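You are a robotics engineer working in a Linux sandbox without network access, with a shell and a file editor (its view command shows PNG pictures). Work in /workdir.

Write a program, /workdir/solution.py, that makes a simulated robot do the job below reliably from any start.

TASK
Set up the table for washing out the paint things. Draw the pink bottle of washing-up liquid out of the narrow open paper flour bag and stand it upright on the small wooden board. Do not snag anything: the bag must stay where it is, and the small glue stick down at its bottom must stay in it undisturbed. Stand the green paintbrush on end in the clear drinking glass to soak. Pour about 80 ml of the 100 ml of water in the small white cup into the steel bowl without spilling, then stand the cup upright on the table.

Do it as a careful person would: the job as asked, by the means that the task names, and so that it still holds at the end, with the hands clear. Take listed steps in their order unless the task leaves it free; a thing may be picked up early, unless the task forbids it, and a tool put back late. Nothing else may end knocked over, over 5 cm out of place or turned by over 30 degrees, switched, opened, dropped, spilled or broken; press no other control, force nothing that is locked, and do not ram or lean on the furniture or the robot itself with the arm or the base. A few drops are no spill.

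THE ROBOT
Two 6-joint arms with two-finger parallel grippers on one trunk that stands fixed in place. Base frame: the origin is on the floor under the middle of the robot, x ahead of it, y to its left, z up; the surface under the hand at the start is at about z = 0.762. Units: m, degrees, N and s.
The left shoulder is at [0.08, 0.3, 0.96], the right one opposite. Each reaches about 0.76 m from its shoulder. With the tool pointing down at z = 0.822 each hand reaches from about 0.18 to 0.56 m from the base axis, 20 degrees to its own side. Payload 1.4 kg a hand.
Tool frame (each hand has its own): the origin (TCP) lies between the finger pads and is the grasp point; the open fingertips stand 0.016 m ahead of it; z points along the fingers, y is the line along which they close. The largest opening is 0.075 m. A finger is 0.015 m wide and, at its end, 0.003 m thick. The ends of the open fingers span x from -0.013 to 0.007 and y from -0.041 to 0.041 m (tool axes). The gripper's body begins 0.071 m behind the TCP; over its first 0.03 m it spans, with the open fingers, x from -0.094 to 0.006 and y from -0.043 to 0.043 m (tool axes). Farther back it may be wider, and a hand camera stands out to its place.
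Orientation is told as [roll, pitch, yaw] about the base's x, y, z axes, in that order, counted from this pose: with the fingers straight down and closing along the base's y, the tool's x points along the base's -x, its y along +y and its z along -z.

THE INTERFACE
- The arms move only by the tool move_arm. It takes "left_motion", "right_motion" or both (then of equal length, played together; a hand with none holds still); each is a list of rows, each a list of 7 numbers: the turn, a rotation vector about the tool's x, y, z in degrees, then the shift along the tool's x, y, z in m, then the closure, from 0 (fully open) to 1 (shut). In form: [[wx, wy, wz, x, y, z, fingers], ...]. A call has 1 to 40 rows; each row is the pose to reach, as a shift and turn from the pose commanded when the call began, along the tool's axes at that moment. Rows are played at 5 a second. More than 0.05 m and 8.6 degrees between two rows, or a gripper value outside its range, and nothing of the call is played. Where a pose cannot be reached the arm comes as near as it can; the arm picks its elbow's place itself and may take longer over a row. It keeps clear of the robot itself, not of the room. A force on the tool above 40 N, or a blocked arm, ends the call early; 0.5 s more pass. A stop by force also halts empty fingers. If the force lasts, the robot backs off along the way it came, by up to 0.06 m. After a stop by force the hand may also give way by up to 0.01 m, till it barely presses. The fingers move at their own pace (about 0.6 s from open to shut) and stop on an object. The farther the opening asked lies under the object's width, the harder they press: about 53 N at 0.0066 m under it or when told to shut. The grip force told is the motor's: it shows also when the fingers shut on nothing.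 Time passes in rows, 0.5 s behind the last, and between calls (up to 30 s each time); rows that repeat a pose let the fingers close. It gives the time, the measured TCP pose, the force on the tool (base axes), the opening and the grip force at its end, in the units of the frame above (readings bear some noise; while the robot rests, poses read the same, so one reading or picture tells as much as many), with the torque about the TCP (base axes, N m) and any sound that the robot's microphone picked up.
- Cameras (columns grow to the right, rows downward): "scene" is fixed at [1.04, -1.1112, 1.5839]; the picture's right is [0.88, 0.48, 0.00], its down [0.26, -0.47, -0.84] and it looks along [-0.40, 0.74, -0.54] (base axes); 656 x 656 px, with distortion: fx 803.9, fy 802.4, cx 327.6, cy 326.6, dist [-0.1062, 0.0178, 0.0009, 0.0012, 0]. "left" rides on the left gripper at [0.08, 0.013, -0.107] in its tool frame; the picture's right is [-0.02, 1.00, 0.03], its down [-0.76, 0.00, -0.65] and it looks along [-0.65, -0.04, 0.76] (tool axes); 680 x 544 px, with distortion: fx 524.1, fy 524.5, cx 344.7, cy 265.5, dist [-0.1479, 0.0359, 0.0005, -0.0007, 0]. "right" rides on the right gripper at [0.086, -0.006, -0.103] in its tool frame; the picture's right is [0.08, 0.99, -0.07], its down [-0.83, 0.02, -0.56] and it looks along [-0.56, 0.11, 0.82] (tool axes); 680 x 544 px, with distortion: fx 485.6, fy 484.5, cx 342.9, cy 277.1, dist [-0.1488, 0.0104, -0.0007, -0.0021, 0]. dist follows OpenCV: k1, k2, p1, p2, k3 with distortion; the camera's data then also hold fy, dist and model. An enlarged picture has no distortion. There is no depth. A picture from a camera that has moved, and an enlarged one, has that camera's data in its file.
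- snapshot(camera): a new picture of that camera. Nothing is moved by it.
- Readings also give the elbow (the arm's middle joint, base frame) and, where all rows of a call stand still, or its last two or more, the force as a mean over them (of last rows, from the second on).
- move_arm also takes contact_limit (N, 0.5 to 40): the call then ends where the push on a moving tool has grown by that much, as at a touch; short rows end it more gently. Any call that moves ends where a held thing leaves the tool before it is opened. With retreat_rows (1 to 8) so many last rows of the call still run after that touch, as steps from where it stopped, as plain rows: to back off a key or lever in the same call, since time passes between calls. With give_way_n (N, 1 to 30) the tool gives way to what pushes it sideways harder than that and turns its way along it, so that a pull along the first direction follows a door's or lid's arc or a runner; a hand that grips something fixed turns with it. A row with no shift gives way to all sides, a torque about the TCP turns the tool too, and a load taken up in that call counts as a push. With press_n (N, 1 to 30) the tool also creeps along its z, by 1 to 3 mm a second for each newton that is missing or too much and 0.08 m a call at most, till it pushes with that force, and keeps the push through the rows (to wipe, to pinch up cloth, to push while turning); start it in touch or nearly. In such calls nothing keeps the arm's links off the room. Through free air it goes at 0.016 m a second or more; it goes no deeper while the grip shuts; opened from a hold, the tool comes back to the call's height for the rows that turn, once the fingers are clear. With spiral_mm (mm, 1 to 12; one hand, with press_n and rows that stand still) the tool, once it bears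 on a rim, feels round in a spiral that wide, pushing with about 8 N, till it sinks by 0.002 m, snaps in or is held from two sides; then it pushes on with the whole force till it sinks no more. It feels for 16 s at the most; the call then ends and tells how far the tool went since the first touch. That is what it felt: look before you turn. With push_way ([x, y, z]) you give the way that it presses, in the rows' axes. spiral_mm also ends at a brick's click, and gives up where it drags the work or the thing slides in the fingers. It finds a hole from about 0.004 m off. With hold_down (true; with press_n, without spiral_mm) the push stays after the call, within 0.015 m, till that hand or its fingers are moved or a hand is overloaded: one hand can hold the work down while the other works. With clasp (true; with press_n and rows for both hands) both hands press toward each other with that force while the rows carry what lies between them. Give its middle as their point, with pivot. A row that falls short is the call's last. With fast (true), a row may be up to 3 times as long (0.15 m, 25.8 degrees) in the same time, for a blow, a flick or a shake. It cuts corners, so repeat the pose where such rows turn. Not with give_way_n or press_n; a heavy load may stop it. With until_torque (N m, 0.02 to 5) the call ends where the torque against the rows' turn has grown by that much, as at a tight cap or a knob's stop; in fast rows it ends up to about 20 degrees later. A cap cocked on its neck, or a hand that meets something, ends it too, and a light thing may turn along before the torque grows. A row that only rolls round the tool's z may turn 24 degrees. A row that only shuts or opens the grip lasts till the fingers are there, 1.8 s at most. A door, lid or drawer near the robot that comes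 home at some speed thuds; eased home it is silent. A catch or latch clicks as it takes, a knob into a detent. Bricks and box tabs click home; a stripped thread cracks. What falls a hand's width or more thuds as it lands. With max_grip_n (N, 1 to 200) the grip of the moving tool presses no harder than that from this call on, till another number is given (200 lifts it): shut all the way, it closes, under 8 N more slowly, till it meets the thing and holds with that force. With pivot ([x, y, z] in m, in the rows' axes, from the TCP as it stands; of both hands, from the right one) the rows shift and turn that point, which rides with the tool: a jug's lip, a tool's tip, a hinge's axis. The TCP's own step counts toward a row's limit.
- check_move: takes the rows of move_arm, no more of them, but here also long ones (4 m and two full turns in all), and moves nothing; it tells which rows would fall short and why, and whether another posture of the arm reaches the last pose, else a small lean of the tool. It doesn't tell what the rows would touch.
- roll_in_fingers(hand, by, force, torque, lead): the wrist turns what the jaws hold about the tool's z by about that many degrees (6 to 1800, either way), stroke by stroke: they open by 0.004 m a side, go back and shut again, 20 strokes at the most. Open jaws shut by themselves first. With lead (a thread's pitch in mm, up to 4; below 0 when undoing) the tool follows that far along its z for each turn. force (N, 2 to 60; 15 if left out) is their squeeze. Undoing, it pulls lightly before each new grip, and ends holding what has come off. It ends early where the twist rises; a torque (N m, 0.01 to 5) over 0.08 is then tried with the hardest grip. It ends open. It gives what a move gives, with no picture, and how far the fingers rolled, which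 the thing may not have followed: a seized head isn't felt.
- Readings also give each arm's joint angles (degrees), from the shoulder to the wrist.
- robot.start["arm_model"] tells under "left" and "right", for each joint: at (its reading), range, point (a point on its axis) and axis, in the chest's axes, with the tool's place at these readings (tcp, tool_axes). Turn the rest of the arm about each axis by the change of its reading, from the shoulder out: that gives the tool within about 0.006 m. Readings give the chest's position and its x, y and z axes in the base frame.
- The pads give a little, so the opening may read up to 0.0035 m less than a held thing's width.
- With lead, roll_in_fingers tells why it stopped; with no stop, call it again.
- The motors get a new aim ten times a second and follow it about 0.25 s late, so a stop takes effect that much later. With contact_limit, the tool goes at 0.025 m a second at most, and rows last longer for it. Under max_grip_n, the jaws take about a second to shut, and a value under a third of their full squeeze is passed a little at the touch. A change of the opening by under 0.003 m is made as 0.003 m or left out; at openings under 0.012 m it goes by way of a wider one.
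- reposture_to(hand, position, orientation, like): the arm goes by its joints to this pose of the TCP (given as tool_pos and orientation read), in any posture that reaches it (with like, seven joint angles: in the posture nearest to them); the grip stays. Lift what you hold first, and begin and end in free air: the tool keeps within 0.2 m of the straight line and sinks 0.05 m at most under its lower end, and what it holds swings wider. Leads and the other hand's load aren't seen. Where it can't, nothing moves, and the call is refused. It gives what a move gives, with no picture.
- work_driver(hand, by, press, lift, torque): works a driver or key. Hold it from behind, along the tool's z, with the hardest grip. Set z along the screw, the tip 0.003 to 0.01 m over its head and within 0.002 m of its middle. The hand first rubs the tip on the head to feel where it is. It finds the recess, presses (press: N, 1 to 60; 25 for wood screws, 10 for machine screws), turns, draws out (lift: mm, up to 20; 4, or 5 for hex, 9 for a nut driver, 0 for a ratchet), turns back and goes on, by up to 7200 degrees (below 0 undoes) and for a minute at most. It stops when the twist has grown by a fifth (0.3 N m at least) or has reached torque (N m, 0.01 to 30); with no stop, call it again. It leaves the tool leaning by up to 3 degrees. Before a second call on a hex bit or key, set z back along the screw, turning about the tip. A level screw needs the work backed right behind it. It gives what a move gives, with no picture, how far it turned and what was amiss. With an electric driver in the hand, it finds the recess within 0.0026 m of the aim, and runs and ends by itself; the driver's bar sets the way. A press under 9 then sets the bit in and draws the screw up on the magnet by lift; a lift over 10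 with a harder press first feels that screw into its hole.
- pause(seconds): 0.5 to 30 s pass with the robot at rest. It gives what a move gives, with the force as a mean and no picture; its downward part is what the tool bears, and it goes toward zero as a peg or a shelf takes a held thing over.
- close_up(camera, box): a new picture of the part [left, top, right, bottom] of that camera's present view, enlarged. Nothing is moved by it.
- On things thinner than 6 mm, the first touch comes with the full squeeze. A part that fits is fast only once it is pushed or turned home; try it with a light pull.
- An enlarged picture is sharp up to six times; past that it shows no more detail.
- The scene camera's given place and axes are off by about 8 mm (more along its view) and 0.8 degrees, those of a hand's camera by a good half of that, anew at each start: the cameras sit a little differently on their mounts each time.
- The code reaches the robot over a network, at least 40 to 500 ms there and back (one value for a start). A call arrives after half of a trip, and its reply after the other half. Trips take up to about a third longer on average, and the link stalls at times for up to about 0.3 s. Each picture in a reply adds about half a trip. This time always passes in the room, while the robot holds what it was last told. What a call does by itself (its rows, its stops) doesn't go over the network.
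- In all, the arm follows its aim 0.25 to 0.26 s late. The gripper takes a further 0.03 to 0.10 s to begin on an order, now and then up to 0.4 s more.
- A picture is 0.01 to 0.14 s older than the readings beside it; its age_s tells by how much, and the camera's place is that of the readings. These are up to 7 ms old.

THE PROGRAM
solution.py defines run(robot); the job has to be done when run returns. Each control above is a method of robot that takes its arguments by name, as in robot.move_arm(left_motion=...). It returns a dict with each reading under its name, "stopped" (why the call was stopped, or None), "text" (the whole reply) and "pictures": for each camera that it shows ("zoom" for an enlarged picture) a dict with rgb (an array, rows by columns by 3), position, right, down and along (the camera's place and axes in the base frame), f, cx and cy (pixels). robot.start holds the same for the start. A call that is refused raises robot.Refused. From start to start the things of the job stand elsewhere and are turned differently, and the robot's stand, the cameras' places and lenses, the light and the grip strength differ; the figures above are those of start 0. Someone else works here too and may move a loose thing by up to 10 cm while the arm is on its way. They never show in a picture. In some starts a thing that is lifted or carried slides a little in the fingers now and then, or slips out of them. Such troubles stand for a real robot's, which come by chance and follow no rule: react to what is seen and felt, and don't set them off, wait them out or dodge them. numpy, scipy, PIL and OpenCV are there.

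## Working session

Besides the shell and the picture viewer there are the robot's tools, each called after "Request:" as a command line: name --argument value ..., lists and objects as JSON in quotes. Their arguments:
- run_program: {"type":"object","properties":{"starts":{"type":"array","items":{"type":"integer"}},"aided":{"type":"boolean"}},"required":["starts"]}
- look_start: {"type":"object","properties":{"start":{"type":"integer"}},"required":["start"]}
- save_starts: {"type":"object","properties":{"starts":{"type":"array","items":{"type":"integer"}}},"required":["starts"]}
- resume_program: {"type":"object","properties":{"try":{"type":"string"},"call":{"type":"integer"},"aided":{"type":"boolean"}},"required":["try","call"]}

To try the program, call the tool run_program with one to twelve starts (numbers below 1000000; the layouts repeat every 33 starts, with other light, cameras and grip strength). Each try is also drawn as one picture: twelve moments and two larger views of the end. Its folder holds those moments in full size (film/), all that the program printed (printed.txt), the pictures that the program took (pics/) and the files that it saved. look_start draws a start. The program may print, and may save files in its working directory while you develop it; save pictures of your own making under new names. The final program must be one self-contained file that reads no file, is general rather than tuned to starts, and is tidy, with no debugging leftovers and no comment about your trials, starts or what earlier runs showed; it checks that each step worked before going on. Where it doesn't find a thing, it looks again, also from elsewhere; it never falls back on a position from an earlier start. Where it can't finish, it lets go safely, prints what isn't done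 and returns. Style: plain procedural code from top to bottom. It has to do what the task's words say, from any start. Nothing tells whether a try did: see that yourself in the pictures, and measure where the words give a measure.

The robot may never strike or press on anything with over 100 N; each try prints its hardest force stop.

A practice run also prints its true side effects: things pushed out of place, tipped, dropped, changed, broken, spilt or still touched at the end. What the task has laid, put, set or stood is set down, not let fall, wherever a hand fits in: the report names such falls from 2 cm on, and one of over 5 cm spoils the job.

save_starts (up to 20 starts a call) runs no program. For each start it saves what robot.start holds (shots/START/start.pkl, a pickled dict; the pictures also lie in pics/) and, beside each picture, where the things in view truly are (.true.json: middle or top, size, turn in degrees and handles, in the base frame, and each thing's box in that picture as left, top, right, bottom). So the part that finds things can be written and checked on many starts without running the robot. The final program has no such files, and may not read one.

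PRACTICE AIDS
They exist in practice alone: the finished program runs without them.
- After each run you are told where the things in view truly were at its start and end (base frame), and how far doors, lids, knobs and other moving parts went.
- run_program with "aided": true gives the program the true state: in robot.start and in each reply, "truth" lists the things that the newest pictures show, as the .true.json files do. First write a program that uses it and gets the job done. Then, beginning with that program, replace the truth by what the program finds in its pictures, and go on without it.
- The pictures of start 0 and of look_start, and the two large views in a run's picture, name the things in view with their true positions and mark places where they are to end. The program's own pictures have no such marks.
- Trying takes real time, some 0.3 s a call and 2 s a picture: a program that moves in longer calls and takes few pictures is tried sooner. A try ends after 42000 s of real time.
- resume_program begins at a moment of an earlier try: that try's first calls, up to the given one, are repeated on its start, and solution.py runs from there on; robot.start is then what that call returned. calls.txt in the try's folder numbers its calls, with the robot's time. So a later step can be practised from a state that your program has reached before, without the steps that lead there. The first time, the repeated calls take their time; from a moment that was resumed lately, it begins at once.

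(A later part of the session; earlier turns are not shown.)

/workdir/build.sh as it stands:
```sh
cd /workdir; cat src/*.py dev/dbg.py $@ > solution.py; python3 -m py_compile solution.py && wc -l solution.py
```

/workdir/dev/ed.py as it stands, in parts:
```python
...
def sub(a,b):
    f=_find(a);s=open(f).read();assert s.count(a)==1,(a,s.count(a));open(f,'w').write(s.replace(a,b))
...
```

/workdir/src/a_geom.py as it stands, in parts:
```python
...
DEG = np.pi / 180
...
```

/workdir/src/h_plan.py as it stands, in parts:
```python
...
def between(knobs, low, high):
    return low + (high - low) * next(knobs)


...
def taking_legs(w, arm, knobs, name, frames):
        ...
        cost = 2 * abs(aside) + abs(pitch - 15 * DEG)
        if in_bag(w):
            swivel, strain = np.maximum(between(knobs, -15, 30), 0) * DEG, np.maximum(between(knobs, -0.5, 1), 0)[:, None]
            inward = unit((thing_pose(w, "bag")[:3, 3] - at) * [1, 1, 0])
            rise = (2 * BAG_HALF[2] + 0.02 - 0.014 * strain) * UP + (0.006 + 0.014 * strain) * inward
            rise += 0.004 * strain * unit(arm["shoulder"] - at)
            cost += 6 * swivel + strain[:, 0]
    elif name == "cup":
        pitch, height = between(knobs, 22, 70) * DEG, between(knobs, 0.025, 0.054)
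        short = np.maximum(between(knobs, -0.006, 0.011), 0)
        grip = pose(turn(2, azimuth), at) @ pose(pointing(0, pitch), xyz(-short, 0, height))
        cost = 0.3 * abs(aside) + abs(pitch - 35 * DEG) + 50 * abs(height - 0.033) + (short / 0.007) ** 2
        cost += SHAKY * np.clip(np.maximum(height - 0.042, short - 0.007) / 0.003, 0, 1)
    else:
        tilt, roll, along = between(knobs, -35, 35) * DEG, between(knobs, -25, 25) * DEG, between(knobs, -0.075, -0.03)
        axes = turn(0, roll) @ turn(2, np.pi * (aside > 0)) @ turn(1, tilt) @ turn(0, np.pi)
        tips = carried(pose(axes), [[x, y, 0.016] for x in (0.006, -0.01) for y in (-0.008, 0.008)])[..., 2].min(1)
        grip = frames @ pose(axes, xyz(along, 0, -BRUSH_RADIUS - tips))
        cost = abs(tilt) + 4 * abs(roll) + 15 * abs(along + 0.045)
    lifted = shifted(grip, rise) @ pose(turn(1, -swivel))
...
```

```bash
cd /workdir && cat src/j_job.py
```

```text
# ---------------------------------------------------------------- the bottle and the brush

def bottle_onto_board(w):
    def on_board():
        locate(w, "board")
        locate(w, "bottle")
        return (abs(inverse(thing_pose(w, "board")) @ thing_pose(w, "bottle"))[:2, 3] < BOARD_HALF[:2] - 0.025).all()

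    if not on_board():
        arm, tools = bring(w, "bottle")
        set_down(w, arm, tools)
        park(w, arm)
        if not on_board():
            raise RuntimeError("the bottle isn't standing well on the board")


def brush_in_glass(w):
    """Whether the brush is seen standing in the glass, with its bristles on the floor and its handle against the rim."""
    locate(w, "glass")
    dice, foot = w["dice"], thing_pose(w, "glass")[:3, 3]
    tips = foot + GLASS_FLOOR * UP + turn(2, dice.uniform(0, 2 * np.pi, 6000))[..., 0] * 0.024 * dice.random((6000, 1)) ** 0.5
    rims = foot + GLASS_HEIGHT * UP + turn(2, dice.uniform(0, 2 * np.pi, 6000))[..., 0] * (GLASS_TOP - 0.01)
    axes = turn(2, heading(tips - rims)) @ turn(1, np.arcsin(unit(rims - tips)[:, 2]))
    frames = pose(axes, tips) @ pose(at=[-BRUSH_HALF, 0, 0])
    cameras = ["scene"] * bool(visible(w, "scene", carried(frames[:40], [[-0.06, 0, 0]])[:, 0], "brush").mean() > 0.7)
    for arm in free_arms(w, foot):
        if len(cameras) < 2 and aim_camera(w, arm, "brush", foot + 0.13 * UP, distance=0.4):
            sight_all(w, arm["name"])
            cameras.append(arm["name"])
    pictures = [take_picture(w, camera, foot + 0.12 * UP, 0.14) for camera in cameras]
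    scores = np.zeros(len(frames))
    for picture in pictures:
        views = inverse(camera_pose(w, picture, w["x"])) @ frames
        blur = 0.002 * picture["f"] / length(views[0, :3, 3])
        scores += np.maximum(outline_scores(picture, "brush", views, slopes(picture["rgb"].astype(np.float32), blur)), 0)
    before = dict(w["things"])
    note_leaning(w, "brush", frames[scores.argmax()])
    if "there" in [sight(w, picture, "brush") for picture in pictures]:
        return True
    w["things"] = before
    return False


def brush_into_glass(w):
    if "brush" not in w["things"] and brush_in_glass(w):
        return
    arm, ((above,), (down, leaning), (_, away)) = bring(w, "brush")
    go_straight(w, arm, above, 0.4)
    settle(w, arm, 0.002)
    go_straight(w, arm, shifted(down, 0.01 * UP), 0.3)
    settle(w, arm, 0.002)
    go_straight(w, arm, np.array([down, leaning]), 0.2)
    log_state(w, arm, "brush", "leaning")  #DBG
    note_leaning(w, "brush", thing_pose(w, "brush"))
    arm["weight"] = 0.0
    set_fingers(w, arm, 0.022)
    set_fingers(w, arm, WIDEST_GAP)
    go_straight(w, arm, away, 0.3)
    park(w, arm)
    if not brush_in_glass(w):
        del w["things"]["brush"]
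        raise RuntimeError("the brush isn't seen standing in the glass")


# ---------------------------------------------------------------- the water

FILLED, TO_POUR = 100.0, 80.0
FARTHEST_BOWL = 0.72


def inner_radius(z):
    return np.interp(z, [0, CUP_HEIGHT], [CUP_FOOT, CUP_TOP]) - CUP_WALL


def millilitres(height, tilt=0.0):
    """What the cup holds at a tilt when the water stands this high on the low side of its wall."""
    z = np.linspace(CUP_FLOOR, CUP_HEIGHT, 551)
    radius = inner_radius(z)
    dry = np.clip((inner_radius(height) - (height - z) / np.tan(tilt + 1e-6)) / radius, -1, 1)
    return 1e6 * (CUP_HEIGHT - CUP_FLOOR) * np.mean(radius ** 2 * (np.arccos(dry) - dry * np.sqrt(1 - dry ** 2)))


def water_line(picture, frame):
    """The height under which the cup's far wall looks less red, given the cup's pose in the camera's axes; or None."""
    eye, z = inverse(frame)[:3, 3], np.arange(CUP_FLOOR, CUP_HEIGHT - 0.002, 0.00025)[:, None]
    around = heading(-eye) + np.linspace(-0.8, 0.8, 100)
    wall = xyz(inner_radius(z) * np.cos(around), inner_radius(z) * np.sin(around), z)
    at_rim = wall + (eye - wall) * ((CUP_HEIGHT - z) / (eye[2] - z))[..., None]
    shown = (length(at_rim[..., :2]) < inner_radius(CUP_HEIGHT) - 0.002)[:-6]
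    redness = np.log(5 + sample(picture["rgb"].astype(np.float32), pixels(picture, carried(frame, wall)))) @ [2, -1, -1]
    steps = ((redness[6:] - redness[:-6]) * shown).sum(1) / (shown.sum(1) + 10)
    steps -= np.median(steps)
    log("  water step", float(steps.max()), float(1000 * z[steps.argmax() + 3, 0]), "ml", millilitres(z[steps.argmax() + 3, 0]))  #DBG
    return z[steps.argmax() + 3, 0] if steps.max() > 0.08 else None


def water_in_cup(w):
    """Look into the resting cup and read the water line on its far wall. Gives millilitres, or None if no line shows."""
    locate(w, "cup")
    for arm in free_arms(w, middle_of(w, "cup")):
        if aim_camera(w, arm, "cup", middle_of(w, "cup"), distance=0.25, steep=True):
            picture = picture_of(w, arm["name"], "cup", thing_pose(w, "cup"), 0.02)
            log("  level picture", len(_LOG) - 1)  #DBG
            fit = fit_in(w, picture, "cup", thing_pose(w, "cup"), 0.02)
            if is_good(fit):
                line = water_line(picture, fit["pose"])
                return line and millilitres(line)
    return None


def tilt_cup(w, arm, cups, start, end, pace, weight=None):
    """Move the held cup from one tilt to another, along its poses at even steps from upright to the full tilt."""
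    at = np.linspace(start, end, 7)[1:] / FULL_TILT * (len(cups) - 1)
    k = np.minimum(at.astype(int), len(cups) - 2)
    way = nudged(cups[k], (at - k)[:, None] * difference(cups[k], cups[k + 1]))
    go_straight(w, arm, way @ inverse(load_of(w, arm)[1]), pace, weight, strict=False)


def pour(w, arm, tools, keep):
    """Tilt the cup slowly till it can hold no more than what is to be kept, wait for the flow to end, and right it."""
    tilts = np.linspace(FULL_TILT, 40 * DEG, 33)
    last = np.interp(keep, [millilitres(CUP_HEIGHT, tilt) for tilt in tilts], tilts)
    cups, bowl, tilt = tools @ load_of(w, arm)[1], thing_pose(w, "bowl"), 18 * DEG
    log_pour(w, arm, cups)  #DBG
    tilt_cup(w, arm, cups, 0, tilt, 0.25)
    try:
        for further, lighter in ((40 * DEG, 0.2), (last - 7 * DEG, 0.4), (last, 0.2), (last, 0.0)):
            settle(w, arm, 0.003)
            locate(w, "bowl", arm)
            if has_moved(w, "bowl", bowl):
                raise RuntimeError("the bowl has been moved")
            check_grip(w, arm)
            tilt_cup(w, arm, cups, tilt, further, 0.13, arm["weight"] - lighter)
            tilt = further
        settle(w, arm, 0.001)
        w["robot"].pause(seconds=3)
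        w["water_left"] = keep
        log_state(w, arm, "cup", "poured %.1f" % (last / DEG))  #DBG
    finally:
        if is_holding(arm, "cup"):
            tilt_cup(w, arm, cups, tilt, 0, 0.4)


def pour_water(w):
    water = water_in_cup(w)
    keep = w.setdefault("water_to_keep", (water if water and abs(water - FILLED) < 25 else FILLED) - TO_POUR)
    if (water or w["water_left"]) > keep + 12:
        if w["bowl_may_shift"] and min(distance_to(w, arm, "bowl") for arm in w["arms"].values()) > FARTHEST_BOWL:
            w["bowl_may_shift"] = False
            slide_nearer(w, "bowl", reach_for(w, "bowl"))
        home = thing_pose(w, "cup")[:3, 3]
        arm, ((above,), tools) = bring(w, "cup")
        go_straight(w, arm, tools[0], 0.3)
        pour(w, arm, tools, keep)
        go_straight(w, arm, shifted(tool_at(arm, arm["goal"]), (above - tools[0])[:3, 3]), 0.4, strict=False)
        check_grip(w, arm)
        review(w)
        set_down(w, arm, plan_setting(w, arm, home))
        water = water_in_cup(w)
        if water is not None and water > keep + 12:
            raise RuntimeError(f"{water:.0f} ml are still in the cup")


# ---------------------------------------------------------------- the job

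STEPS = (("bottle", bottle_onto_board, "standing the bottle on the board"),
         ("brush", brush_into_glass, "standing the brush in the glass"),
         ("cup", pour_water, "pouring the water into the bowl"))


def attempt(w, action, *arguments):
    """Do something and say whether it went through; if not, print why."""
    try:
        action(w, *arguments)
        return True
    except (RuntimeError, w["robot"].Refused) as trouble:
        print(f"Trouble: {trouble}.")
        log("TROUBLE", action.__name__, trouble)  #DBG
        return False


def raise_hands(w):
    for arm in w["arms"].values():
        go_straight(w, arm, shifted(tool_of(arm), 0.1 * UP))
        park(w, arm)


def run(robot):
    w = new_world(robot)
    log_start(w)  #DBG
    attempt(w, raise_hands)
    for name, step, _ in STEPS:
        for _ in range(7):
            if len(w["things"]) < len(THINGS):
                attempt(w, survey)
                log_things(w)  #DBG
            log("==", step.__name__)  #DBG
            done = attempt(w, step)
            for arm in w["arms"].values():
                if not attempt(w, recover, arm):
                    attempt(w, recover, arm)
            if done:
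                w["finished"].append(name)
                break
    for name, _, words in STEPS:
        print(f"{'Done' if name in w['finished'] else 'NOT done'}: {words}.")
```

```bash
cd /workdir && cat /tmp/b.py dev/ed.py dev/par.sh dev/sum.py dev/cuponly.py; cat dev/exp1.py
```

```text
exec(open('/workdir/dev/pre.py').read())
np.set_printoptions(precision=0)
def show(w):
    p=plan_taking(w,'cup');o=f" {p['arm']['name'][0]} {p['cost']:.1f} {p['kind']}"
    held=inverse(p['tools'][0][1])@thing_pose(w,'cup');b=thing_pose(w,'bowl')[:3,3];g=inverse(held)
    o+=f" p{np.arcsin(-p['tools'][0][1][2,2])/DEG:.0f} z{g[2,3]*1000:.0f} sh{length(g[:2,3])*1000:.0f}"
    if p['kind']=='direct':
        c=p["tools"][3]@held;d=-c[-1][2,:3]*[1,1,0];lip=carried(c,[unit(d)*CUP_TOP+UP*.06])[:,0]-b
        return o+f" psi{((heading(d)-heading(inverse(held)[:3,2]))/DEG+180)%360-180:.0f} off{length(lip[1,:2])*1000:.0f} h{lip[1,2]*1000:.0f}-{lip[-1,2]*1000:.0f}"
    to=(p['tools'][2][0] if p['kind']=='slide' else p['tools'][2][1])@held
    o+=f" by{(to-thing_pose(w,'cup'))[:2,3]*1000} >"
    note_standing(w,'cup',to);return o+show(w)
for s in map(int,sys.argv[1:]):
    w=true_world(s);o=f'{s:2d}';t=time.time()
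    note_standing(w,'bottle',thing_pose(w,'board'));del w['things']['brush']
    try:
        if min(distance_to(w,a,'bowl') for a in w['arms'].values())>FARTHEST_BOWL:
            p=plan_taking(w,'bowl');g=p['tools'][0][1];o+=f" BOWL {p['cost']:.1f} {joints_for(p['arm'],g)/DEG} at{(g-thing_pose(w,'bowl'))[:3,3]*1000} lean{np.arcsin(abs(g[2,1]))/DEG:.0f}"
            note_standing(w,'bowl',shifted(thing_pose(w,'bowl'),(p['tools'][2][0]-g)[:3,3]))
        o+=show(w)
    except RuntimeError as e: o+=' NONE'
    print(o,f'{time.time()-t:.0f}s')
import re,glob
def _find(t):
    r=[f for f in sorted(glob.glob('/workdir/src/*.py')) if t in open(f).read()];assert len(r)==1,(t,r);return r[0]
def sub(a,b):
    f=_find(a);s=open(f).read();assert s.count(a)==1,(a,s.count(a));open(f,'w').write(s.replace(a,b))
def redef(name,new):
    f=_find('\ndef '+name+'(');s=open(f).read();i=s.index('\ndef '+name+'(')+1;m=re.search(r'\n\n\n(?=\S)',s[i:]);j=i+m.start() if m else len(s.rstrip('\n'))
    open(f,'w').write(s[:i]+new.strip('\n')+s[j:] if new else s[:i-3]+s[j:])
par () 
{ 
    python3 $1 $(seq 0 16) > v/a.txt 2>&1 & python3 $1 $(seq 17 32) > v/b.txt 2>&1;
    wait;
    cat v/a.txt v/b.txt
}
par $1
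import sys,glob,re,numpy as np
for d in sorted(glob.glob('/workdir/runs/%03d_*'%int(sys.argv[1]))):
    T=open(d+'/log.txt').read();L=T.split('\n')
    ml=re.findall(r'water step (\S+) \S+ ml (\S+)',T)
    th=[l for l in L if ' things ' in l][0];b=np.median([[float(x) for x in m.split()] for m in re.findall(r'\[(.*?)\]',th)],0)
    E=[(np.linalg.norm(np.array([float(x) for x in re.search(r'err \[(.*?)\]',l)[1].split()])-b),l.split()[0],l.split()[1]) for l in L if ' err ' in l]
    G=[(l.split()[0],g) for l in L if 'grip change' in l for g in [[float(x) for x in re.search(r'\[(.*?)\]',l)[1].split()]] if max(map(abs,g))>3.5]
    print(d.split('start')[1],'ml',*[f'{float(b):.0f}({a})' for a,b in ml],'| ref',T.count('REFUSED'),'poor',T.count('poor'),'|',*[k+str(T.count(k)) for k in('AGAIN','MOVED','TROUBLE','MISTAKEN','not confirmed','no route','relay','slide') if k in T],'| err',*['%s:%s:%.0f'%(t,n,e) for e,t,n in sorted(E)[::-1][:2]],'| slides',*[f'{t}:{g[0]:.0f},{g[1]:.0f},{g[2]:.0f}' for t,g in G])
STEPS=STEPS[2:]

VARS=[(.021,.0,48,200)]
def _true_cup(w):
    take_picture(w,'scene');t=_LOG[-1]['truth'].get('cup') or _TR['cup'];return np.array(t['centre'])-.03*UP,t['tilt']
def experiment(w):
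    plan=reach_for(w,'cup');arm=plan['arm'];az=heading(plan['tools'][0][1][:3,2])
    bias=thing_pose(w,'cup')[:3,3]-_true_cup(w)[0];k0=int(1e4*abs(w['x'][0]))
    for k in range(16):
        z,s,p,F=VARS[(k+k0)%len(VARS)]
        at,tilt=_true_cup(w);at=at+bias
        if tilt>10: log('X tipped');return
        note_standing(w,'cup',pose(at=at))
        grip=pose(turn(2,az),at)@pose(pointing(0,p*DEG),xyz(-s,0,z))
        if length((tool_of(arm)-grip)[:3,3])>.04: go_straight(w,arm,backed_off(grip,.08),.5,strict=False);settle(w,arm)
        go_straight(w,arm,grip,.4,strict=False);settle(w,arm,.001)
        set_fingers(w,arm,0.,min(F,25));set_fingers(w,arm,0.,F)
        held=inverse(tool_of(arm))@thing_pose(w,'cup');arm['hook']=carried(held,[.027*UP])[0];g0=arm['gap']
        try:
            go_straight(w,arm,shifted(grip,.003*UP),weight=2.1,strict=False)
            o=[]
            for d in ([0,0,.04],[-.03,.05,.15]):
                go_straight(w,arm,shifted(grip,np.array(d)),.4,strict=False)
                c,tilt=_true_cup(w);e=(c+bias-(tool_of(arm)@held)[:3,3])@turn(2,az);o+=[np.round(1000*e),tilt,'g%.1f'%(1000*arm['gap'])]
            log('X',k,(z,s,p,F),'g%.1f'%(1000*g0),*o)
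            go_straight(w,arm,shifted(grip,(.012-e[2])*UP),.5,strict=False);go_straight(w,arm,shifted(grip,-e[2]*UP),.15,strict=False)
            follow(w,arm,arm['goal'],weight=0.);set_fingers(w,arm,WIDEST_GAP)
        except RuntimeError as t:
            log('X',k,(z,s,p,F),'g%.1f'%(1000*g0),*o,'DROP',str(t)[26:70],1000*(tool_of(arm)-grip)[:3,3])
            follow(w,arm,arm['goal'],weight=0.);go_straight(w,arm,shifted(grip,.12*UP),.5,strict=False);set_fingers(w,arm,WIDEST_GAP)
def _once(w):
    try: experiment(w)
    except RuntimeError as t: log('X ended',t)
STEPS=(('cup',_once,'x'),)
```

```bash
cd /workdir && cat src/f_move.py src/d_room.py; nproc
```

```text
# ---------------------------------------------------------------- moving

PARKED = np.array([0, -25, 100, 60, 90, 0]) * DEG


def tool_of(arm):
    return tool_at(arm, arm["q"])


def start_afresh(w, arm):
    """After a stop all motors are told to stay where they were read. Let the arm come to rest and go on from there."""
    for each in w["arms"].values():
        each["order"] = each["read"]
    arm["was_stopped"] = True
    take_readings(w, w["robot"].pause(seconds=1.5))
    arm["weight"] *= arm["gap"] > 0.005
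    refresh_arms(w)
    arm["goal"] = arm["q"]


def send(w, arm, orders, **options):
    """Play joint orders, one to a row. Raises RuntimeError if the arm is stopped on the way."""
    fine = [arm["order"]]
    for order in orders:
        step = difference(tool_at(arm, fine[-1]), tool_at(arm, order))
        parts = int(max(length(step[:3]) / 0.045, length(step[3:]) / (8 * DEG))) + 1
        fine.extend(np.linspace(fine[-1], order, parts + 1)[1:])
    for first in range(1, len(fine), 40):
        part = np.array(fine[first:first + 40])
        steps = inverse(tool_at(arm, arm["order"])) @ tool_at(arm, part)
        rows = np.c_[to_vector(steps[:, :3, :3]) / DEG, steps[:, :3, 3], np.full(len(part), arm["closure"])]
        reply = w["robot"].move_arm(**{arm["name"] + "_motion": rows.tolist()}, **options)
        take_readings(w, reply)
        arm["order"] = part[-1]
        log_move(w, arm, reply, len(part))  #DBG
        if reply["stopped"] or "out of reach" in reply["text"]:
            start_afresh(w, arm)
            raise RuntimeError(f"the {arm['name']} arm was stopped ({reply['stopped'] or 'out of reach'})")


def orders_for(arm, path, ways, weights):
    """What the motors must be told so that the soft arm truly takes these postures under its load."""
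    sag = np.asarray(weights)[..., None] * levers(arm, path, arm["hook"]) / STIFFNESS
    drag = ways * friction(arm, path, weights) + np.where(ways > 0, arm["drag"][1], arm["drag"][0])
    return np.clip(path - arm["offsets"] - bending(arm, path, ways, weights) - sag + drag, JOINT_LOW, JOINT_HIGH)


def follow(w, arm, path, pace=1.0, weight=None):
    """Move along a path of postures, easing in and out. With weight, the load borne changes to that on the way."""
    path = np.vstack([arm["goal"], path])
    tools = tool_at(arm, path)
    steps = difference(tools[:-1], tools[1:])
    cost = np.max([length(steps[:, :3]) / 0.04, length(steps[:, 3:]) / (7 * DEG),
                   abs(np.diff(path, axis=0)).max(1) / (10 * DEG)], 0) / pace
    run = np.r_[0, np.cumsum(cost + 1e-6)]
    weights = [arm["weight"], arm["weight"] if weight is None else weight]
    calls = int(run[-1] / 34) + 1
    arm["came_from"] = path
    for call in range(calls):
        rows = int(max(min(1.5 * run[-1] / calls, run[-1] / calls + 4), 2 * np.ptp(weights))) + 1
        speed = np.minimum(np.minimum(np.arange(rows) + 1, rows - np.arange(rows)), 5)
        at = (call + np.r_[0, np.cumsum(speed), speed.sum()] / speed.sum()) * run[-1] / calls
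        postures = np.array([np.interp(at, run, column) for column in path.T]).T
        ways = []
        for change in np.diff(postures, axis=0):
            arm["way"] = np.where((abs(change) > 1e-5) & (np.ptp(postures, axis=0) > 0.15 * DEG), np.sign(change), arm["way"])
            ways.append(arm["way"])
        borne = np.interp(at[1:], run[[0, -1]], weights)
        arm["goal"], arm["weight"] = postures[-1], borne[-1]
        send(w, arm, orders_for(arm, postures[1:], np.array(ways), borne))
    arm["came_from"] = None


def settle(w, arm, within=0.0015, tries=3):
    """Work off what friction has left between the arm and its goal, and learn that friction."""
    for _ in range(tries):
        off = difference(tool_of(arm), tool_at(arm, arm["goal"]))
        if length(off[:3]) < within and length(off[3:]) < within / 0.1:
            return
        short = np.clip(arm["goal"] - arm["q"], -1.5 * DEG, 1.5 * DEG)
        for k in np.flatnonzero(abs(short) > 0.09 * DEG):
            arm["drag"][int(arm["way"][k] > 0), k] += short[k]
            arm["way"][k] = np.sign(short[k])
        most = 0.3 * DEG + 1.5 * friction(arm, arm["q"], arm["weight"])
        arm["drag"] = np.clip(arm["drag"], -most, most)
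        send(w, arm, [orders_for(arm, arm["goal"], arm["way"], arm["weight"])] * 2)


def go_straight(w, arm, tools, pace=1.0, weight=None, strict=True):
    """Move the tool on straight lines to one pose, or through several; if not strict, as near to them as the arm gets."""
    corners = np.concatenate([tool_at(arm, arm["goal"])[None], tools.reshape(-1, 4, 4)])
    share = np.linspace(0.1, 1, 10)[:, None]
    line = nudged(corners[:-1, None], share * difference(corners[:-1], corners[1:])[:, None]).reshape(-1, 4, 4)
    if strict and room_at(arm, line).min() < -5 * DEG:
        raise RuntimeError(f"a pose is beyond the {arm['name']} arm's reach")
    path, now = joints_for(arm, line), astray(arm, arm["read"], w["x"])
    for _ in range(4):
        path = (path + joints_for(arm, shifted(line, now - astray(arm, np.maximum(path, JOINT_LOW), w["x"])))) / 2
    follow(w, arm, path, pace, weight)


def levelled(arm, path, held):
    """The postures, with the tool turned about its own point so that what it holds is upright."""
    tools = tool_at(arm, path)
    axis = (tools @ held)[..., :3, 2]
    fix = unit(np.cross(axis, UP)) * np.arccos(np.clip(axis[..., 2:], -1, 1))
    return joints_for(arm, pose(from_vector(fix) @ tools[..., :3, :3], tools[..., :3, 3]))


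def find_route(w, arm, goal):
    """A path of postures that keeps clear of everything and keeps a bottle or cup upright; None if there is none."""
    start, load, t = arm["goal"], load_of(w, arm), np.linspace(0, 1, 31)[:, None]
    ends = np.minimum(clearance(w, arm, np.array([start, goal]), load=load), 0.04)
    wanted = np.minimum(0.04, np.minimum(ends[0] + 0.15 * t[:, 0], ends[1] + 0.15 * (1 - t[:, 0])))[1:-1] - 0.002
    best = (np.inf, None)
    for spread, count in ((0.0, 1), (0.4, 40), (0.8, 50), (1.0, 50), (1.7, 80), (0.6, 150), (1.2, 150)):
        bends = spread * DEG * (w["dice"].normal(size=(2, count, 1, 6)) * [15, 20, 25, 25, 20, 20] - [0, 20, 10, 0, 0, 0])
        paths = start + t * (goal - start) + 3 * t * (1 - t) * ((1 - t) * bends[0] + t * bends[1])
        paths[:, 1:-1] = np.clip(paths[:, 1:-1], JOINT_LOW + arm["offsets"], JOINT_HIGH + arm["offsets"])
        if load and load[0] != "brush":
            paths[:, 1:-1] = levelled(arm, paths[:, 1:-1], load[1])
        room = clearance(w, arm, paths[:, 1:-1], load=load)
        jumps = abs(np.diff(paths, axis=1)).max(-1)
        lacking = np.maximum(wanted - room, 0).max(1)
        safe = (room > np.minimum(wanted - 0.004, 0.012)).all(1) & (jumps.max(1) < 25 * DEG)
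        safe &= joint_room(arm, paths).min(1) > -3 * DEG
        cost = np.where(safe, jumps.sum(1) + 100 * lacking, np.inf)
        if cost.min() < best[0]:
            best = (cost.min(), paths[cost.argmin()])
            if lacking[cost.argmin()] < 0.004:
                break
    return best[1]


def travel(w, arm, goal, pace=1.0):
    """Go to a posture by a clear way; from a place too cramped for one, rise first."""
    if abs(goal - arm["goal"]).max() > 0.2 * DEG:
        arm["drag"] = 0.3 * arm["drag"]
        path = find_route(w, arm, goal)
        if path is None:
            log("  no route; rising")  #DBG
            go_straight(w, arm, shifted(tool_of(arm), 0.06 * UP), 0.3, strict=False)
            path = find_route(w, arm, goal)
        if path is None:
            raise RuntimeError(f"there is no clear way for the {arm['name']} arm")
        follow(w, arm, path[1:], pace)


def park(w, arm):
    if abs(PARKED - arm["goal"]).max() > 8 * DEG and not load_of(w, arm):
        travel(w, arm, PARKED)


def set_fingers(w, arm, gap, force=200):
    arm["closure"] = float(np.clip(1 - gap / WIDEST_GAP, 0, 1))
    send(w, arm, [arm["order"]] * 2, max_grip_n=force)


# ---------------------------------------------------------------- what may be run into, and what hides things

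PLATFORM = (pose(at=[0.04, 0, 0.845]), np.array([0.118, 0.452, 0.028]))
MAST = (pose(at=[-0.03, 0, 0.87]), 0.035, 1.0)
BOWL_WALL = np.array([[0.0, 0.0], [0.05, 0.0], [0.09, 0.04], [BOWL_TOP, BOWL_HEIGHT]])

# Balls (x, y, z, radius) that cover the upper arm, the forearm and the wrist, by the number of the link's frame.
LINK_BALLS = {
    1: [[0, 0, 0.09, 0.036], [0, 0, 0.15, 0.036], [0, 0, 0.21, 0.036]],
    2: [[-0.02, 0, 0.01, 0.06], [-0.04, 0, 0.07, 0.04], [-0.03, 0, 0.12, 0.036], [-0.015, 0, 0.18, 0.036]],
    3: [[0, -0.015, 0, 0.04], [0, 0.015, 0, 0.04], [-0.04, 0, 0.035, 0.034], [-0.07, 0, 0.074, 0.04]]}


def hand_balls(w, arm, gap):
    """Balls that cover the gripper and its camera, in the tool's frame."""
    finger = [[0.005, 0.001, 0.014, 0.002], [-0.009, 0.001, 0.014, 0.002], [0.004, 0.002, 0.0, 0.003],
              [0.003, 0.003, -0.014, 0.004], [-0.024, 0.003, -0.012, 0.004], [0.001, 0.006, -0.03, 0.007],
              [-0.036, 0.006, -0.034, 0.007], [-0.001, 0.009, -0.046, 0.01], [-0.001, 0.009, -0.063, 0.011],
              [-0.03, 0.008, -0.058, 0.013], [-0.058, 0.008, -0.058, 0.012], [-0.086, 0.007, -0.063, 0.01]]
    balls = [[x, s * (gap / 2 + y), z, r] for x, y, z, r in finger for s in (-1, 1)]
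    balls += [[x, y, -0.074, 0.014] for x in (-0.005, -0.044, -0.082) for y in (-0.032, 0, 0.032)]
    balls += [[-0.044, 0, z, 0.034] for z in (-0.105, -0.135, -0.165)] + [[-0.08, 0, -0.098, 0.02]]
    camera = carried(camera_seat(w, arm), [[0, 0, -0.016]])[0]
    balls += [[*(camera + t * ([-0.015, 0, -0.13] - camera)), 0.009] for t in (0.3, 0.55, 0.8)]
    return np.array(balls + [[*camera, 0.019]])


def thing_balls(name):
    """Balls that cover a thing which is carried, in its own frame."""
    if name == "brush":
        return np.array([[x, 0, 0, 0.008] for x in np.linspace(-0.094, 0.094, 11)])
    if name == "bottle":
        return np.array([[x, 0, z, 0.027] for x in (-0.014, 0.014) for z in (0.025, 0.06, 0.1, 0.14)])
    return np.array([[(r - 0.003) * np.cos(a), (r - 0.003) * np.sin(a), z, 0.004] for a in np.arange(10) * np.pi / 5
                     for r, z in ((CUP_FOOT, 0.003), (0.032, CUP_HEIGHT / 2), (CUP_TOP, CUP_HEIGHT - 0.003))])


def arm_balls(w, arm, q, load=None, gap=None):
    """Middles and radii of the balls that cover an arm and its load, for one posture or a stack of them."""
    frames = arm_frames(arm, q)
    parts = [(frames[k], np.array(balls)) for k, balls in LINK_BALLS.items()]
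    parts.append((frames[-1], hand_balls(w, arm, gap or arm["gap"])))
    if load:
        parts.append((frames[-1] @ load[1], thing_balls(load[0])))
    return (np.concatenate([carried(frame, balls[:, :3]) for frame, balls in parts], -2),
            np.concatenate([balls[:, 3] for _, balls in parts]))


def line_distance(points, a, b):
    along = np.clip(((points - a) * (b - a)).sum(-1) / ((b - a) ** 2).sum(-1), 0, 1)
    return length(points - a - along[..., None] * (b - a))


def box_distance(points, frame, half):
    over = abs((points - frame[:3, 3]) @ frame[:3, :3]) - half
    return length(np.maximum(over, 0)) + np.minimum(over.max(-1), 0)


def drum_distance(points, frame, radius, height):
    local = (points - frame[:3, 3]) @ frame[:3, :3]
    out, up = length(local[..., :2]) - radius, abs(local[..., 2] - height / 2) - height / 2
    return np.hypot(np.maximum(out, 0), np.maximum(up, 0)) + np.minimum(np.maximum(out, up), 0)


def thing_distance(points, name, frame):
    if name == "bowl":
        local = points - frame[:3, 3]
        flat = np.stack([length(local[..., :2]), local[..., 2]], -1)
        return np.min([line_distance(flat, a, b) for a, b in zip(BOWL_WALL, BOWL_WALL[1:])], 0)
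    if name == "bottle":
        return np.minimum(drum_distance(points, frame, 0.038, 0.16), drum_distance(points, frame, 0.016, BOTTLE_HEIGHT))
    if name in ("cup", "glass"):
        return drum_distance(points, frame, *((CUP_TOP, CUP_HEIGHT) if name == "cup" else (GLASS_TOP, GLASS_HEIGHT)))
    if name == "brush":
        return box_distance(points, frame, [BRUSH_HALF, 0.008, 0.008])
    half = BOARD_HALF if name == "board" else BAG_HALF + [0.003, 0.003, 0]
    return box_distance(points, shifted(frame, UP * half[2]), half)


def elbow_room(w, places, name):
    """How far places on the table are from all the other things, seen from above."""
    gaps = [box_distance(xyz(places[:, 0], places[:, 1], PLATFORM[0][2, 3]), *PLATFORM)]
    for other, thing in w["things"].items():
        if other != name and not thing["holder"]:
            frame = thing_pose(w, other)
            level = xyz(places[:, 0], places[:, 1], frame[2, 3] + 0.005)
            gaps.append(length(level - frame[:3, 3]) - BOWL_TOP if other == "bowl" else thing_distance(level, other, frame))
    return np.min(gaps, 0)


def room_distance(w, points, skip=()):
    """Distance from points to the nearest thing on the table or fixed part of the robot."""
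    gaps = [box_distance(points, *PLATFORM), drum_distance(points, *MAST)]
    gaps += [thing_distance(points, name, thing_pose(w, name)) for name, thing in w["things"].items()
             if name not in skip and not thing["holder"]]
    return np.min(gaps, 0)


def guard_room(w, arm, q):
    """Room left till the robot itself, going by its motors alone, holds the hand back from its platform."""
    balls = hand_balls(w, arm, WIDEST_GAP)
    tools = tool_at(dict(arm, base=pose(at=arm["shoulder"])), q - arm["offsets"])
    return (box_distance(carried(tools, balls[:, :3]), *PLATFORM) - balls[:, 3] - 0.012 * (balls[:, 0] < 0.01)).min(-1)


def clearance(w, arm, q, skip=(), load=None, gap=None):
    """Free room around an arm and its load (name, pose in the tool). The table's level is well known, so it counts less."""
    points, radii = arm_balls(w, arm, q, load, gap)
    height = points[..., 2] - table_height(w) - w["headroom"]
    free = np.minimum(room_distance(w, points, skip), height + 0.014 + 3 * np.minimum(height - radii, 0))
    other = other_arm(w, arm)
    frames = arm_frames(other, other["q"])
    corners = [frame[:3, 3] for frame in frames[1:5] + [frames[-1], frames[-1] @ other["seat"]]]
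    for a, b in zip(corners, corners[1:]):
        free = np.minimum(free, line_distance(points, a, b) - 0.09)
    elbow = arm_frames(arm, q)[2][..., None, :3, 3]
    own = line_distance(points, arm["shoulder"] - 0.05 * UP, elbow) - 0.055
    free = np.where(np.arange(len(radii)) < len(LINK_BALLS[1] + LINK_BALLS[2]), free, np.minimum(free, own))
    return np.minimum((free - radii).min(-1), guard_room(w, arm, q))


def gripper_distance(points, gap):
    """How far, at least, points in the tool's frame are from its wedge-shaped fingers and its body."""
    x, y, z = np.moveaxis(points, -1, 0)
    back, out = 0.016 - z, abs(y) - gap / 2
    finger = np.max([-back, -0.82 * (x + 0.009) - 0.57 * back, -out, out - 0.003 - 0.26 * back], 0)
    body = np.maximum(0.076 - back, abs(y) - 0.05)
    return np.maximum(np.minimum(finger, body), abs(x + 0.045) - 0.052)


def behind_gripper(start, end, gap, least=0.0):
    """Whether the gripper stands on a line of sight that starts near it; all in the tool's frame."""
    reach = np.minimum(np.linspace(least, 0.18, 30), length(end - start)[..., None])
    return gripper_distance(start[..., None, :] + unit(end - start)[..., None, :] * reach[..., None], gap).min(-1) < 0.003


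def in_the_open(w, camera, eye, points, name):
    """Whether nothing known, the camera's own arm aside, stands between an eye and points of the named thing."""
    reach = np.minimum(0.022 * 1.13 ** np.arange(30), length(eye - points)[..., None])
    rays = points[..., None, :] + unit(eye - points)[..., None, :] * reach[..., None]
    slim = [name, "glass", "brush", "board"] + ["bottle"] * (name == "bag")
    free = room_distance(w, rays, slim).min(-1) > 0.004
    for arm in w["arms"].values():
        load = load_of(w, arm)
        if load and load[0] not in slim:
            free &= thing_distance(np.linspace(points, eye, 40), load[0], thing_pose(w, load[0])).min(0) > 0.003
        if arm["name"] != camera:
            middles, radii = arm_balls(w, arm, arm["q"])
            free &= (line_distance(middles, points[..., None, :], eye) > radii).all(-1)
            to_tool = inverse(tool_at(arm, arm["q"]))
            free &= ~behind_gripper(carried(to_tool, points), carried(to_tool, [eye]), arm["gap"])
    return free & (name != "bowl" or eye[2] > table_height(w) + BOWL_HEIGHT + 0.04)
2
```

```bash
cd /workdir && cp -r src /tmp/src_bak21 && cp /tmp/b.py dev/b.py && python3 - <<'E'
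exec(open('dev/ed.py').read())
sub("between(knobs, 0.025, 0.054)","between(knobs, 0.02, 0.054)")
sub("abs(pitch - 35 * DEG) + 50 * abs(height - 0.033)","abs(pitch - 45 * DEG) + 150 * abs(height - 0.021)")
E
bash build.sh && timeout 570 bash dev/par.sh dev/b.py
```

```text
2088 solution.py
 0 BOWL 1.7 [ -1.  69.  37.  32. 111.  43.] at[-76. -74.  92.] lean16 r 6.0 direct p40 z22 sh5 psi-58 off51 h164-128 7s
 1 r 3.1 direct p42 z21 sh1 psi-48 off4 h119-84 2s
 2 r 3.7 direct p45 z22 sh3 psi-48 off11 h125-114 4s
 3 r 4.0 direct p45 z21 sh0 psi34 off15 h160-103 2s
 4 r 3.2 direct p44 z21 sh2 psi-26 off15 h147-87 2s
 5 r 13.1 slide p20 z61 sh36 by[-106.   31.] > r 3.3 direct p40 z21 sh1 psi47 off10 h130-86 8s
 6 r 3.2 direct p39 z22 sh2 psi51 off7 h124-112 2s
 7 r 3.8 direct p38 z21 sh2 psi-53 off20 h125-106 3s
 8 r 3.4 direct p43 z21 sh2 psi-46 off11 h139-92 2s
 9 r 5.2 slide p22 z60 sh32 by[-72. -68.] > r 7.9 direct p37 z22 sh5 psi-58 off72 h177-146 58s
10 r 3.4 direct p40 z21 sh0 psi-42 off12 h143-99 2s
11 r 4.0 direct p41 z21 sh3 psi-53 off13 h133-101 6s
12 r 3.8 direct p54 z22 sh1 psi-5 off15 h141-131 2s
13 r 1.9 slide p26 z61 sh32 by[-99.   7.] > r 5.0 direct p40 z21 sh5 psi-57 off37 h150-111 14s
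14 r 3.5 direct p48 z21 sh0 psi-30 off11 h139-97 2s
15 r 3.4 direct p43 z21 sh1 psi-44 off7 h105-79 2s
16 r 3.4 direct p40 z21 sh3 psi-54 off6 h118-88 2s
17 r 15.5 slide p24 z62 sh39 by[-84. -58.] > r 6.8 direct p41 z21 sh6 psi-61 off52 h170-121 13s
18 r 3.4 direct p42 z21 sh1 psi43 off4 h106-72 4s
19 r 3.6 direct p40 z21 sh2 psi-43 off10 h142-99 2s
20 r 4.2 direct p38 z21 sh3 psi54 off25 h156-108 2s
21 r 4.6 direct p42 z21 sh4 psi53 off40 h160-114 3s
22 r 3.6 direct p40 z21 sh3 psi-53 off11 h127-107 2s
23 r 3.0 direct p40 z21 sh1 psi47 off2 h124-75 2s
24 r 3.3 direct p39 z21 sh0 psi45 off11 h142-84 2s
25 r 3.7 direct p39 z21 sh1 psi-49 off9 h129-102 1s
26 r 3.7 direct p40 z21 sh3 psi-51 off15 h139-106 2s
27 r 8.7 direct p30 z36 sh1 psi42 off17 h144-105 8s
28 r 4.6 direct p41 z21 sh4 psi54 off32 h162-104 2s
29 BOWL 3.8 [ -2.  71.  37.  27. 117.  62.] at[-95. -48.  92.] lean29 r 9.3 direct p38 z22 sh5 psi65 off67 h165-132 9s
30 r 3.3 direct p40 z21 sh1 psi-43 off10 h133-94 9s
31 r 1.8 slide p25 z61 sh32 by[-86. -51.] > r 5.2 direct p39 z21 sh4 psi-57 off38 h159-121 16s
32 r 4.3 direct p41 z21 sh4 psi55 off25 h151-116 2s
```

```bash
cd /workdir && cat src/c_know.py
```

```text
# ---------------------------------------------------------------- what is known

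# All that isn't known exactly (the cameras' seats, the joints' offsets, the table's height, the things' sizes and
# poses) is one vector of unknowns, w["x"]. Each sighting of a thing adds equations; all are solved together.
THINGS = ("bag", "bowl", "board", "bottle", "cup", "brush", "glass")
ABOUT_TABLE_HEIGHT = 0.762
STANDING = np.array([0.05, 0.05, 0.0003, 0.002, 0.002, 0.5])
GOOD_FIT, NO_FIT = 0.55, 0.36


def add_unknowns(w, spreads):
    """Add unknowns that are expected to be zero, give or take these spreads, and return their places in the vector."""
    first = len(w["x"])
    w["x"], w["spread"] = np.r_[w["x"], np.zeros(len(spreads))], np.r_[w["spread"], spreads]
    return np.arange(first, len(w["x"]))


def doubt_stretch(w, arm):
    """A nearly straight arm strays from its readings by a centimetre or two, and differently in each part of the room."""
    arm["stretch_slot"] = add_unknowns(w, [0.008] * 3 + [0.006] * 3).reshape(2, 3)


def astray(arm, q, x):
    """The whole arm's shift: what makes up for the joints' offsets where it was zeroed, and what a straight elbow adds."""
    ramps = np.maximum([60 * DEG, 42 * DEG] - q[..., 2:3], 0) / (30 * DEG)
    zeroing = x[..., arm["base_slot"]] - x[..., arm["joint_slot"]] @ arm["zeroed_at"]
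    return zeroing + (ramps[..., None] * x[..., arm["stretch_slot"]]).sum(-2)


def new_world(robot):
    w = {"robot": robot, "dice": np.random.default_rng(1), "x": np.zeros(0), "spread": np.zeros(0), "sightings": [],
         "things": {}, "finished": [], "mistaken": [], "arms": {}, "headroom": 0.0, "water_left": np.inf, "bowl_may_shift": True,
         "lenses": {name: dict(picture, camera=name) for name, picture in robot.start["pictures"].items()}}
    w["table_slot"] = add_unknowns(w, [0.008])
    w["scene_slot"] = add_unknowns(w, [0.009] * 3 + [0.7 * DEG] * 3)
    w["size_slots"] = {name: add_unknowns(w, [0.012]) for name in SHAPES}
    for name, side in (("left", -1.0), ("right", 1.0)):
        w["arms"][name] = {
            "name": name, "side": side, "shoulder": np.array([0.06, -0.3 * side, 0.96]),
            "closure": 0.0, "weight": 0.0, "hook": np.zeros(3), "way": np.zeros(6), "drag": np.zeros((2, 6)),
            "goal": np.zeros(6), "offsets": np.zeros(6), "zeroed_at": np.zeros((6, 3)),
            "joint_slot": add_unknowns(w, np.array([0.4, 0.25, 0.3, 2.8, 1.8, 2.5]) * DEG),
            "base_slot": add_unknowns(w, [0.0015] * 3),
            "camera_slot": add_unknowns(w, [0.0045] * 3 + [0.35 * DEG] * 3)}
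        doubt_stretch(w, w["arms"][name])
    take_readings(w, robot.start)
    for name, arm in w["arms"].items():
        arm["zeroed_at"] = (tool_at(arm, arm["q"] + 1e-5 * np.eye(6)) - tool_at(arm, arm["q"]))[:, :3, 3] / 1e-5
        arm["seat"] = inverse(arm["told"]) @ told_camera(w["lenses"][name])
        fit = measure(w["lenses"][name], "fingers", inverse(arm["seat"]), 0.014, lambda points: True, tilt=0.5 * DEG)
        if fit and fit["found"] > 0.4:
            add_sighting(w, w["lenses"][name], "fingers", fit)
        arm["order"], arm["goal"], arm["came_from"] = arm["read"], arm["q"], None
    return w


def take_readings(w, reply):
    for name, arm in w["arms"].items():
        rot = Rotation.from_euler("xyz", reply[name + "_orientation"], degrees=True).as_matrix() @ turn(1, np.pi)
        arm["told"] = pose(rot, reply[name + "_tool_pos"])
        arm["read"] = np.delete(reply[name + "_joint angles"], 2) * DEG
        arm["gap"] = reply[name + "_finger_gap"]
    refresh_arms(w)


def refresh_arms(w):
    """Work out the arms' true postures from their readings."""
    for arm in w["arms"].values():
        arm["base"] = pose(turn(1, SHOULDER_LEAN), arm["shoulder"] + astray(arm, arm["read"], w["x"]))
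        arm["goal"] = arm["goal"] + w["x"][arm["joint_slot"]] - arm["offsets"]
        arm["offsets"] = w["x"][arm["joint_slot"]]
        arm["q"] = arm["read"] + arm["offsets"] + bending(arm, arm["read"], arm["way"], arm["weight"])


def table_height(w):
    return ABOUT_TABLE_HEIGHT + w["x"][w["table_slot"][0]]


def other_arm(w, arm):
    return w["arms"]["left" if arm["name"] == "right" else "right"]


def tool_pose(w, arm, x):
    change = x - w["x"]
    return shifted(tool_at(arm, arm["q"] + change[..., arm["joint_slot"]]), astray(arm, arm["read"], change))


def camera_seat(w, arm):
    return nudged(arm["seat"], w["x"][arm["camera_slot"]])


def camera_pose(w, picture, x):
    """Where the camera truly was for a picture that has just been taken."""
    if picture["camera"] == "scene":
        return nudged(told_camera(picture), x[..., w["scene_slot"]])
    arm = w["arms"][picture["camera"]]
    return tool_pose(w, arm, x) @ nudged(inverse(arm["told"]) @ told_camera(picture), x[..., arm["camera_slot"]])


def thing_pose(w, name, x=None):
    x, thing = w["x"] if x is None else x, w["things"][name]
    if thing["holder"]:
        return tool_pose(w, w["arms"][thing["holder"]], x) @ nudged(np.eye(4), x[..., thing["slot"]]) @ thing["pose"]
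    return shifted(nudged(thing["pose"], x[..., thing["slot"]]), (ABOUT_TABLE_HEIGHT + x[..., w["table_slot"]]) * UP)


def resting_height(w, name, at):
    """How far over the table a thing's frame lies when it rests at this place."""
    floor = 0.0
    for under, half, height in (("bag", BAG_HALF, BAG_FLOOR), ("board", BOARD_HALF, 2 * BOARD_HALF[2])):
        if name == "bottle" and under in w["things"]:
            floor = np.where((abs(carried(inverse(thing_pose(w, under)), at)) < half)[..., :2].all(-1), height, floor)
    return floor + (BRUSH_RADIUS if name == "brush" else 0.0) + 0 * at[..., 2]


def note_standing(w, name, frame, spreads=STANDING):
    """From now on the thing rests about here."""
    at = xyz(frame[0, 3], frame[1, 3], resting_height(w, name, frame[None, :3, 3])[0])
    w["things"][name] = {"pose": pose(turn(2, heading(frame[:3, 0])), at), "slot": add_unknowns(w, spreads), "holder": None}


def note_leaning(w, name, frame):
    """From now on the thing rests about at this pose, on something else than the table."""
    slot = add_unknowns(w, [0.005] * 3 + [4 * DEG] * 3)
    w["things"][name] = {"pose": shifted(frame, -table_height(w) * UP), "slot": slot, "holder": None}


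def note_held(w, arm, name, held, spreads):
    """From now on the thing rides with the tool, about at this pose in its frame."""
    w["things"][name] = {"pose": held, "slot": add_unknowns(w, spreads), "holder": arm["name"]}


def load_of(w, arm):
    """The name of what a hand holds and its pose in the tool's frame; None for an empty hand."""
    for name, thing in w["things"].items():
        if thing["holder"] == arm["name"]:
            return name, nudged(np.eye(4), w["x"][thing["slot"]]) @ thing["pose"]
    return None


def solve(w):
    """Find the unknowns that fit all sightings best; those that disagree with the rest count little."""
    for _ in range(3):
        matrix, pull = np.diag(w["spread"] ** -2.0), np.zeros(len(w["x"]))
        for seen in w["sightings"]:
            matrix[np.ix_(seen["slots"], seen["slots"])] += seen["trust"] * seen["rows"].T @ seen["rows"]
            pull[seen["slots"]] += seen["trust"] * seen["rows"].T @ seen["values"]
        w["x"], w["certainty"] = np.linalg.solve(matrix, pull), matrix
        w["misfit"] = ((w["x"] / w["spread"]) ** 2).sum()
        for seen in w["sightings"]:
            misfit = ((seen["rows"] @ w["x"][seen["slots"]] - seen["values"]) ** 2).sum()
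            seen["trust"] = 1 / (1 + misfit / 12)
            w["misfit"] += 12 * np.log1p(misfit / 12)
    refresh_arms(w)


def expected_view(w, picture, name, x):
    """The pose that a thing's middle should be measured at in a picture's axes. One that is larger seems nearer."""
    frame = tool_pose(w, w["arms"][picture["camera"]], x) if name == "fingers" else thing_pose(w, name, x)
    view = inverse(camera_pose(w, picture, x)) @ frame @ pose(at=SHAPES[name][1])
    return shifted(view, -view[..., :3, 3] * x[..., w["size_slots"][name]])


def view_and_slopes(w, picture, name):
    """The expected view, and how it changes with each unknown."""
    view = expected_view(w, picture, name, w["x"])
    return view, difference(view, expected_view(w, picture, name, w["x"] + 1e-5 * np.eye(len(w["x"])))).T / 1e-5


def doubt(w, picture, name):
    """How far from its expected place a thing may well show in a picture."""
    solve(w)
    rows = view_and_slopes(w, picture, name)[1][:3]
    return np.sqrt(np.linalg.eigvalsh(rows @ np.linalg.solve(w["certainty"], rows.T))[-1])


def add_sighting(w, picture, name, fit):
    """Take a measured pose into what is known, unless it doesn't go with the rest."""
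    measured = fit["pose"] @ pose(at=SHAPES[name][1])
    blur = {"bag": 0.003, "bowl": 0.001}.get(name, 0.0005) + (picture["camera"] != "scene") * 0.0015 * length(measured[:3, 3])
    blurs = np.repeat([blur, (3 if name == "bag" else 1) * DEG], 3)
    noise = np.linalg.inv(4 * fit["information"] + 1e-3 * np.eye(6)) + np.diag(blurs ** 2)
    is_held = name != "fingers" and w["things"][name]["holder"]
    if is_held:
        depth_blur = measured[:3, 3] * length(measured[:3, 3]) * 0.001 / SHAPES[name][2]
        noise[:3, :3] += np.outer(depth_blur, depth_blur)
    whiten = np.linalg.inv(np.linalg.cholesky((noise + noise.T) / 2))
    solve(w)
    earlier, misfit = w["sightings"], w["misfit"]
    for _ in range(2):
        expected, rows = view_and_slopes(w, picture, name)
        rows = whiten @ rows
        slots = np.flatnonzero(abs(rows).max(0) > 1e-3)
        values = whiten @ difference(expected, measured) + rows @ w["x"]
        w["sightings"] = earlier + [{"camera": picture["camera"], "slots": slots, "rows": rows[:, slots], "values": values,
                                     "trust": 1.0}]
        solve(w)
    fit["misfit"] = w["misfit"] - misfit  #DBG
    if w["misfit"] < misfit + (22 if is_held else 16):
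        return True
    w["sightings"] = earlier
    solve(w)
    return False


def sightings_of(w, name):
    """The sightings of a thing at its present place."""
    return [seen for seen in w["sightings"] if np.isin(w["things"][name]["slot"], seen["slots"]).any()]
```

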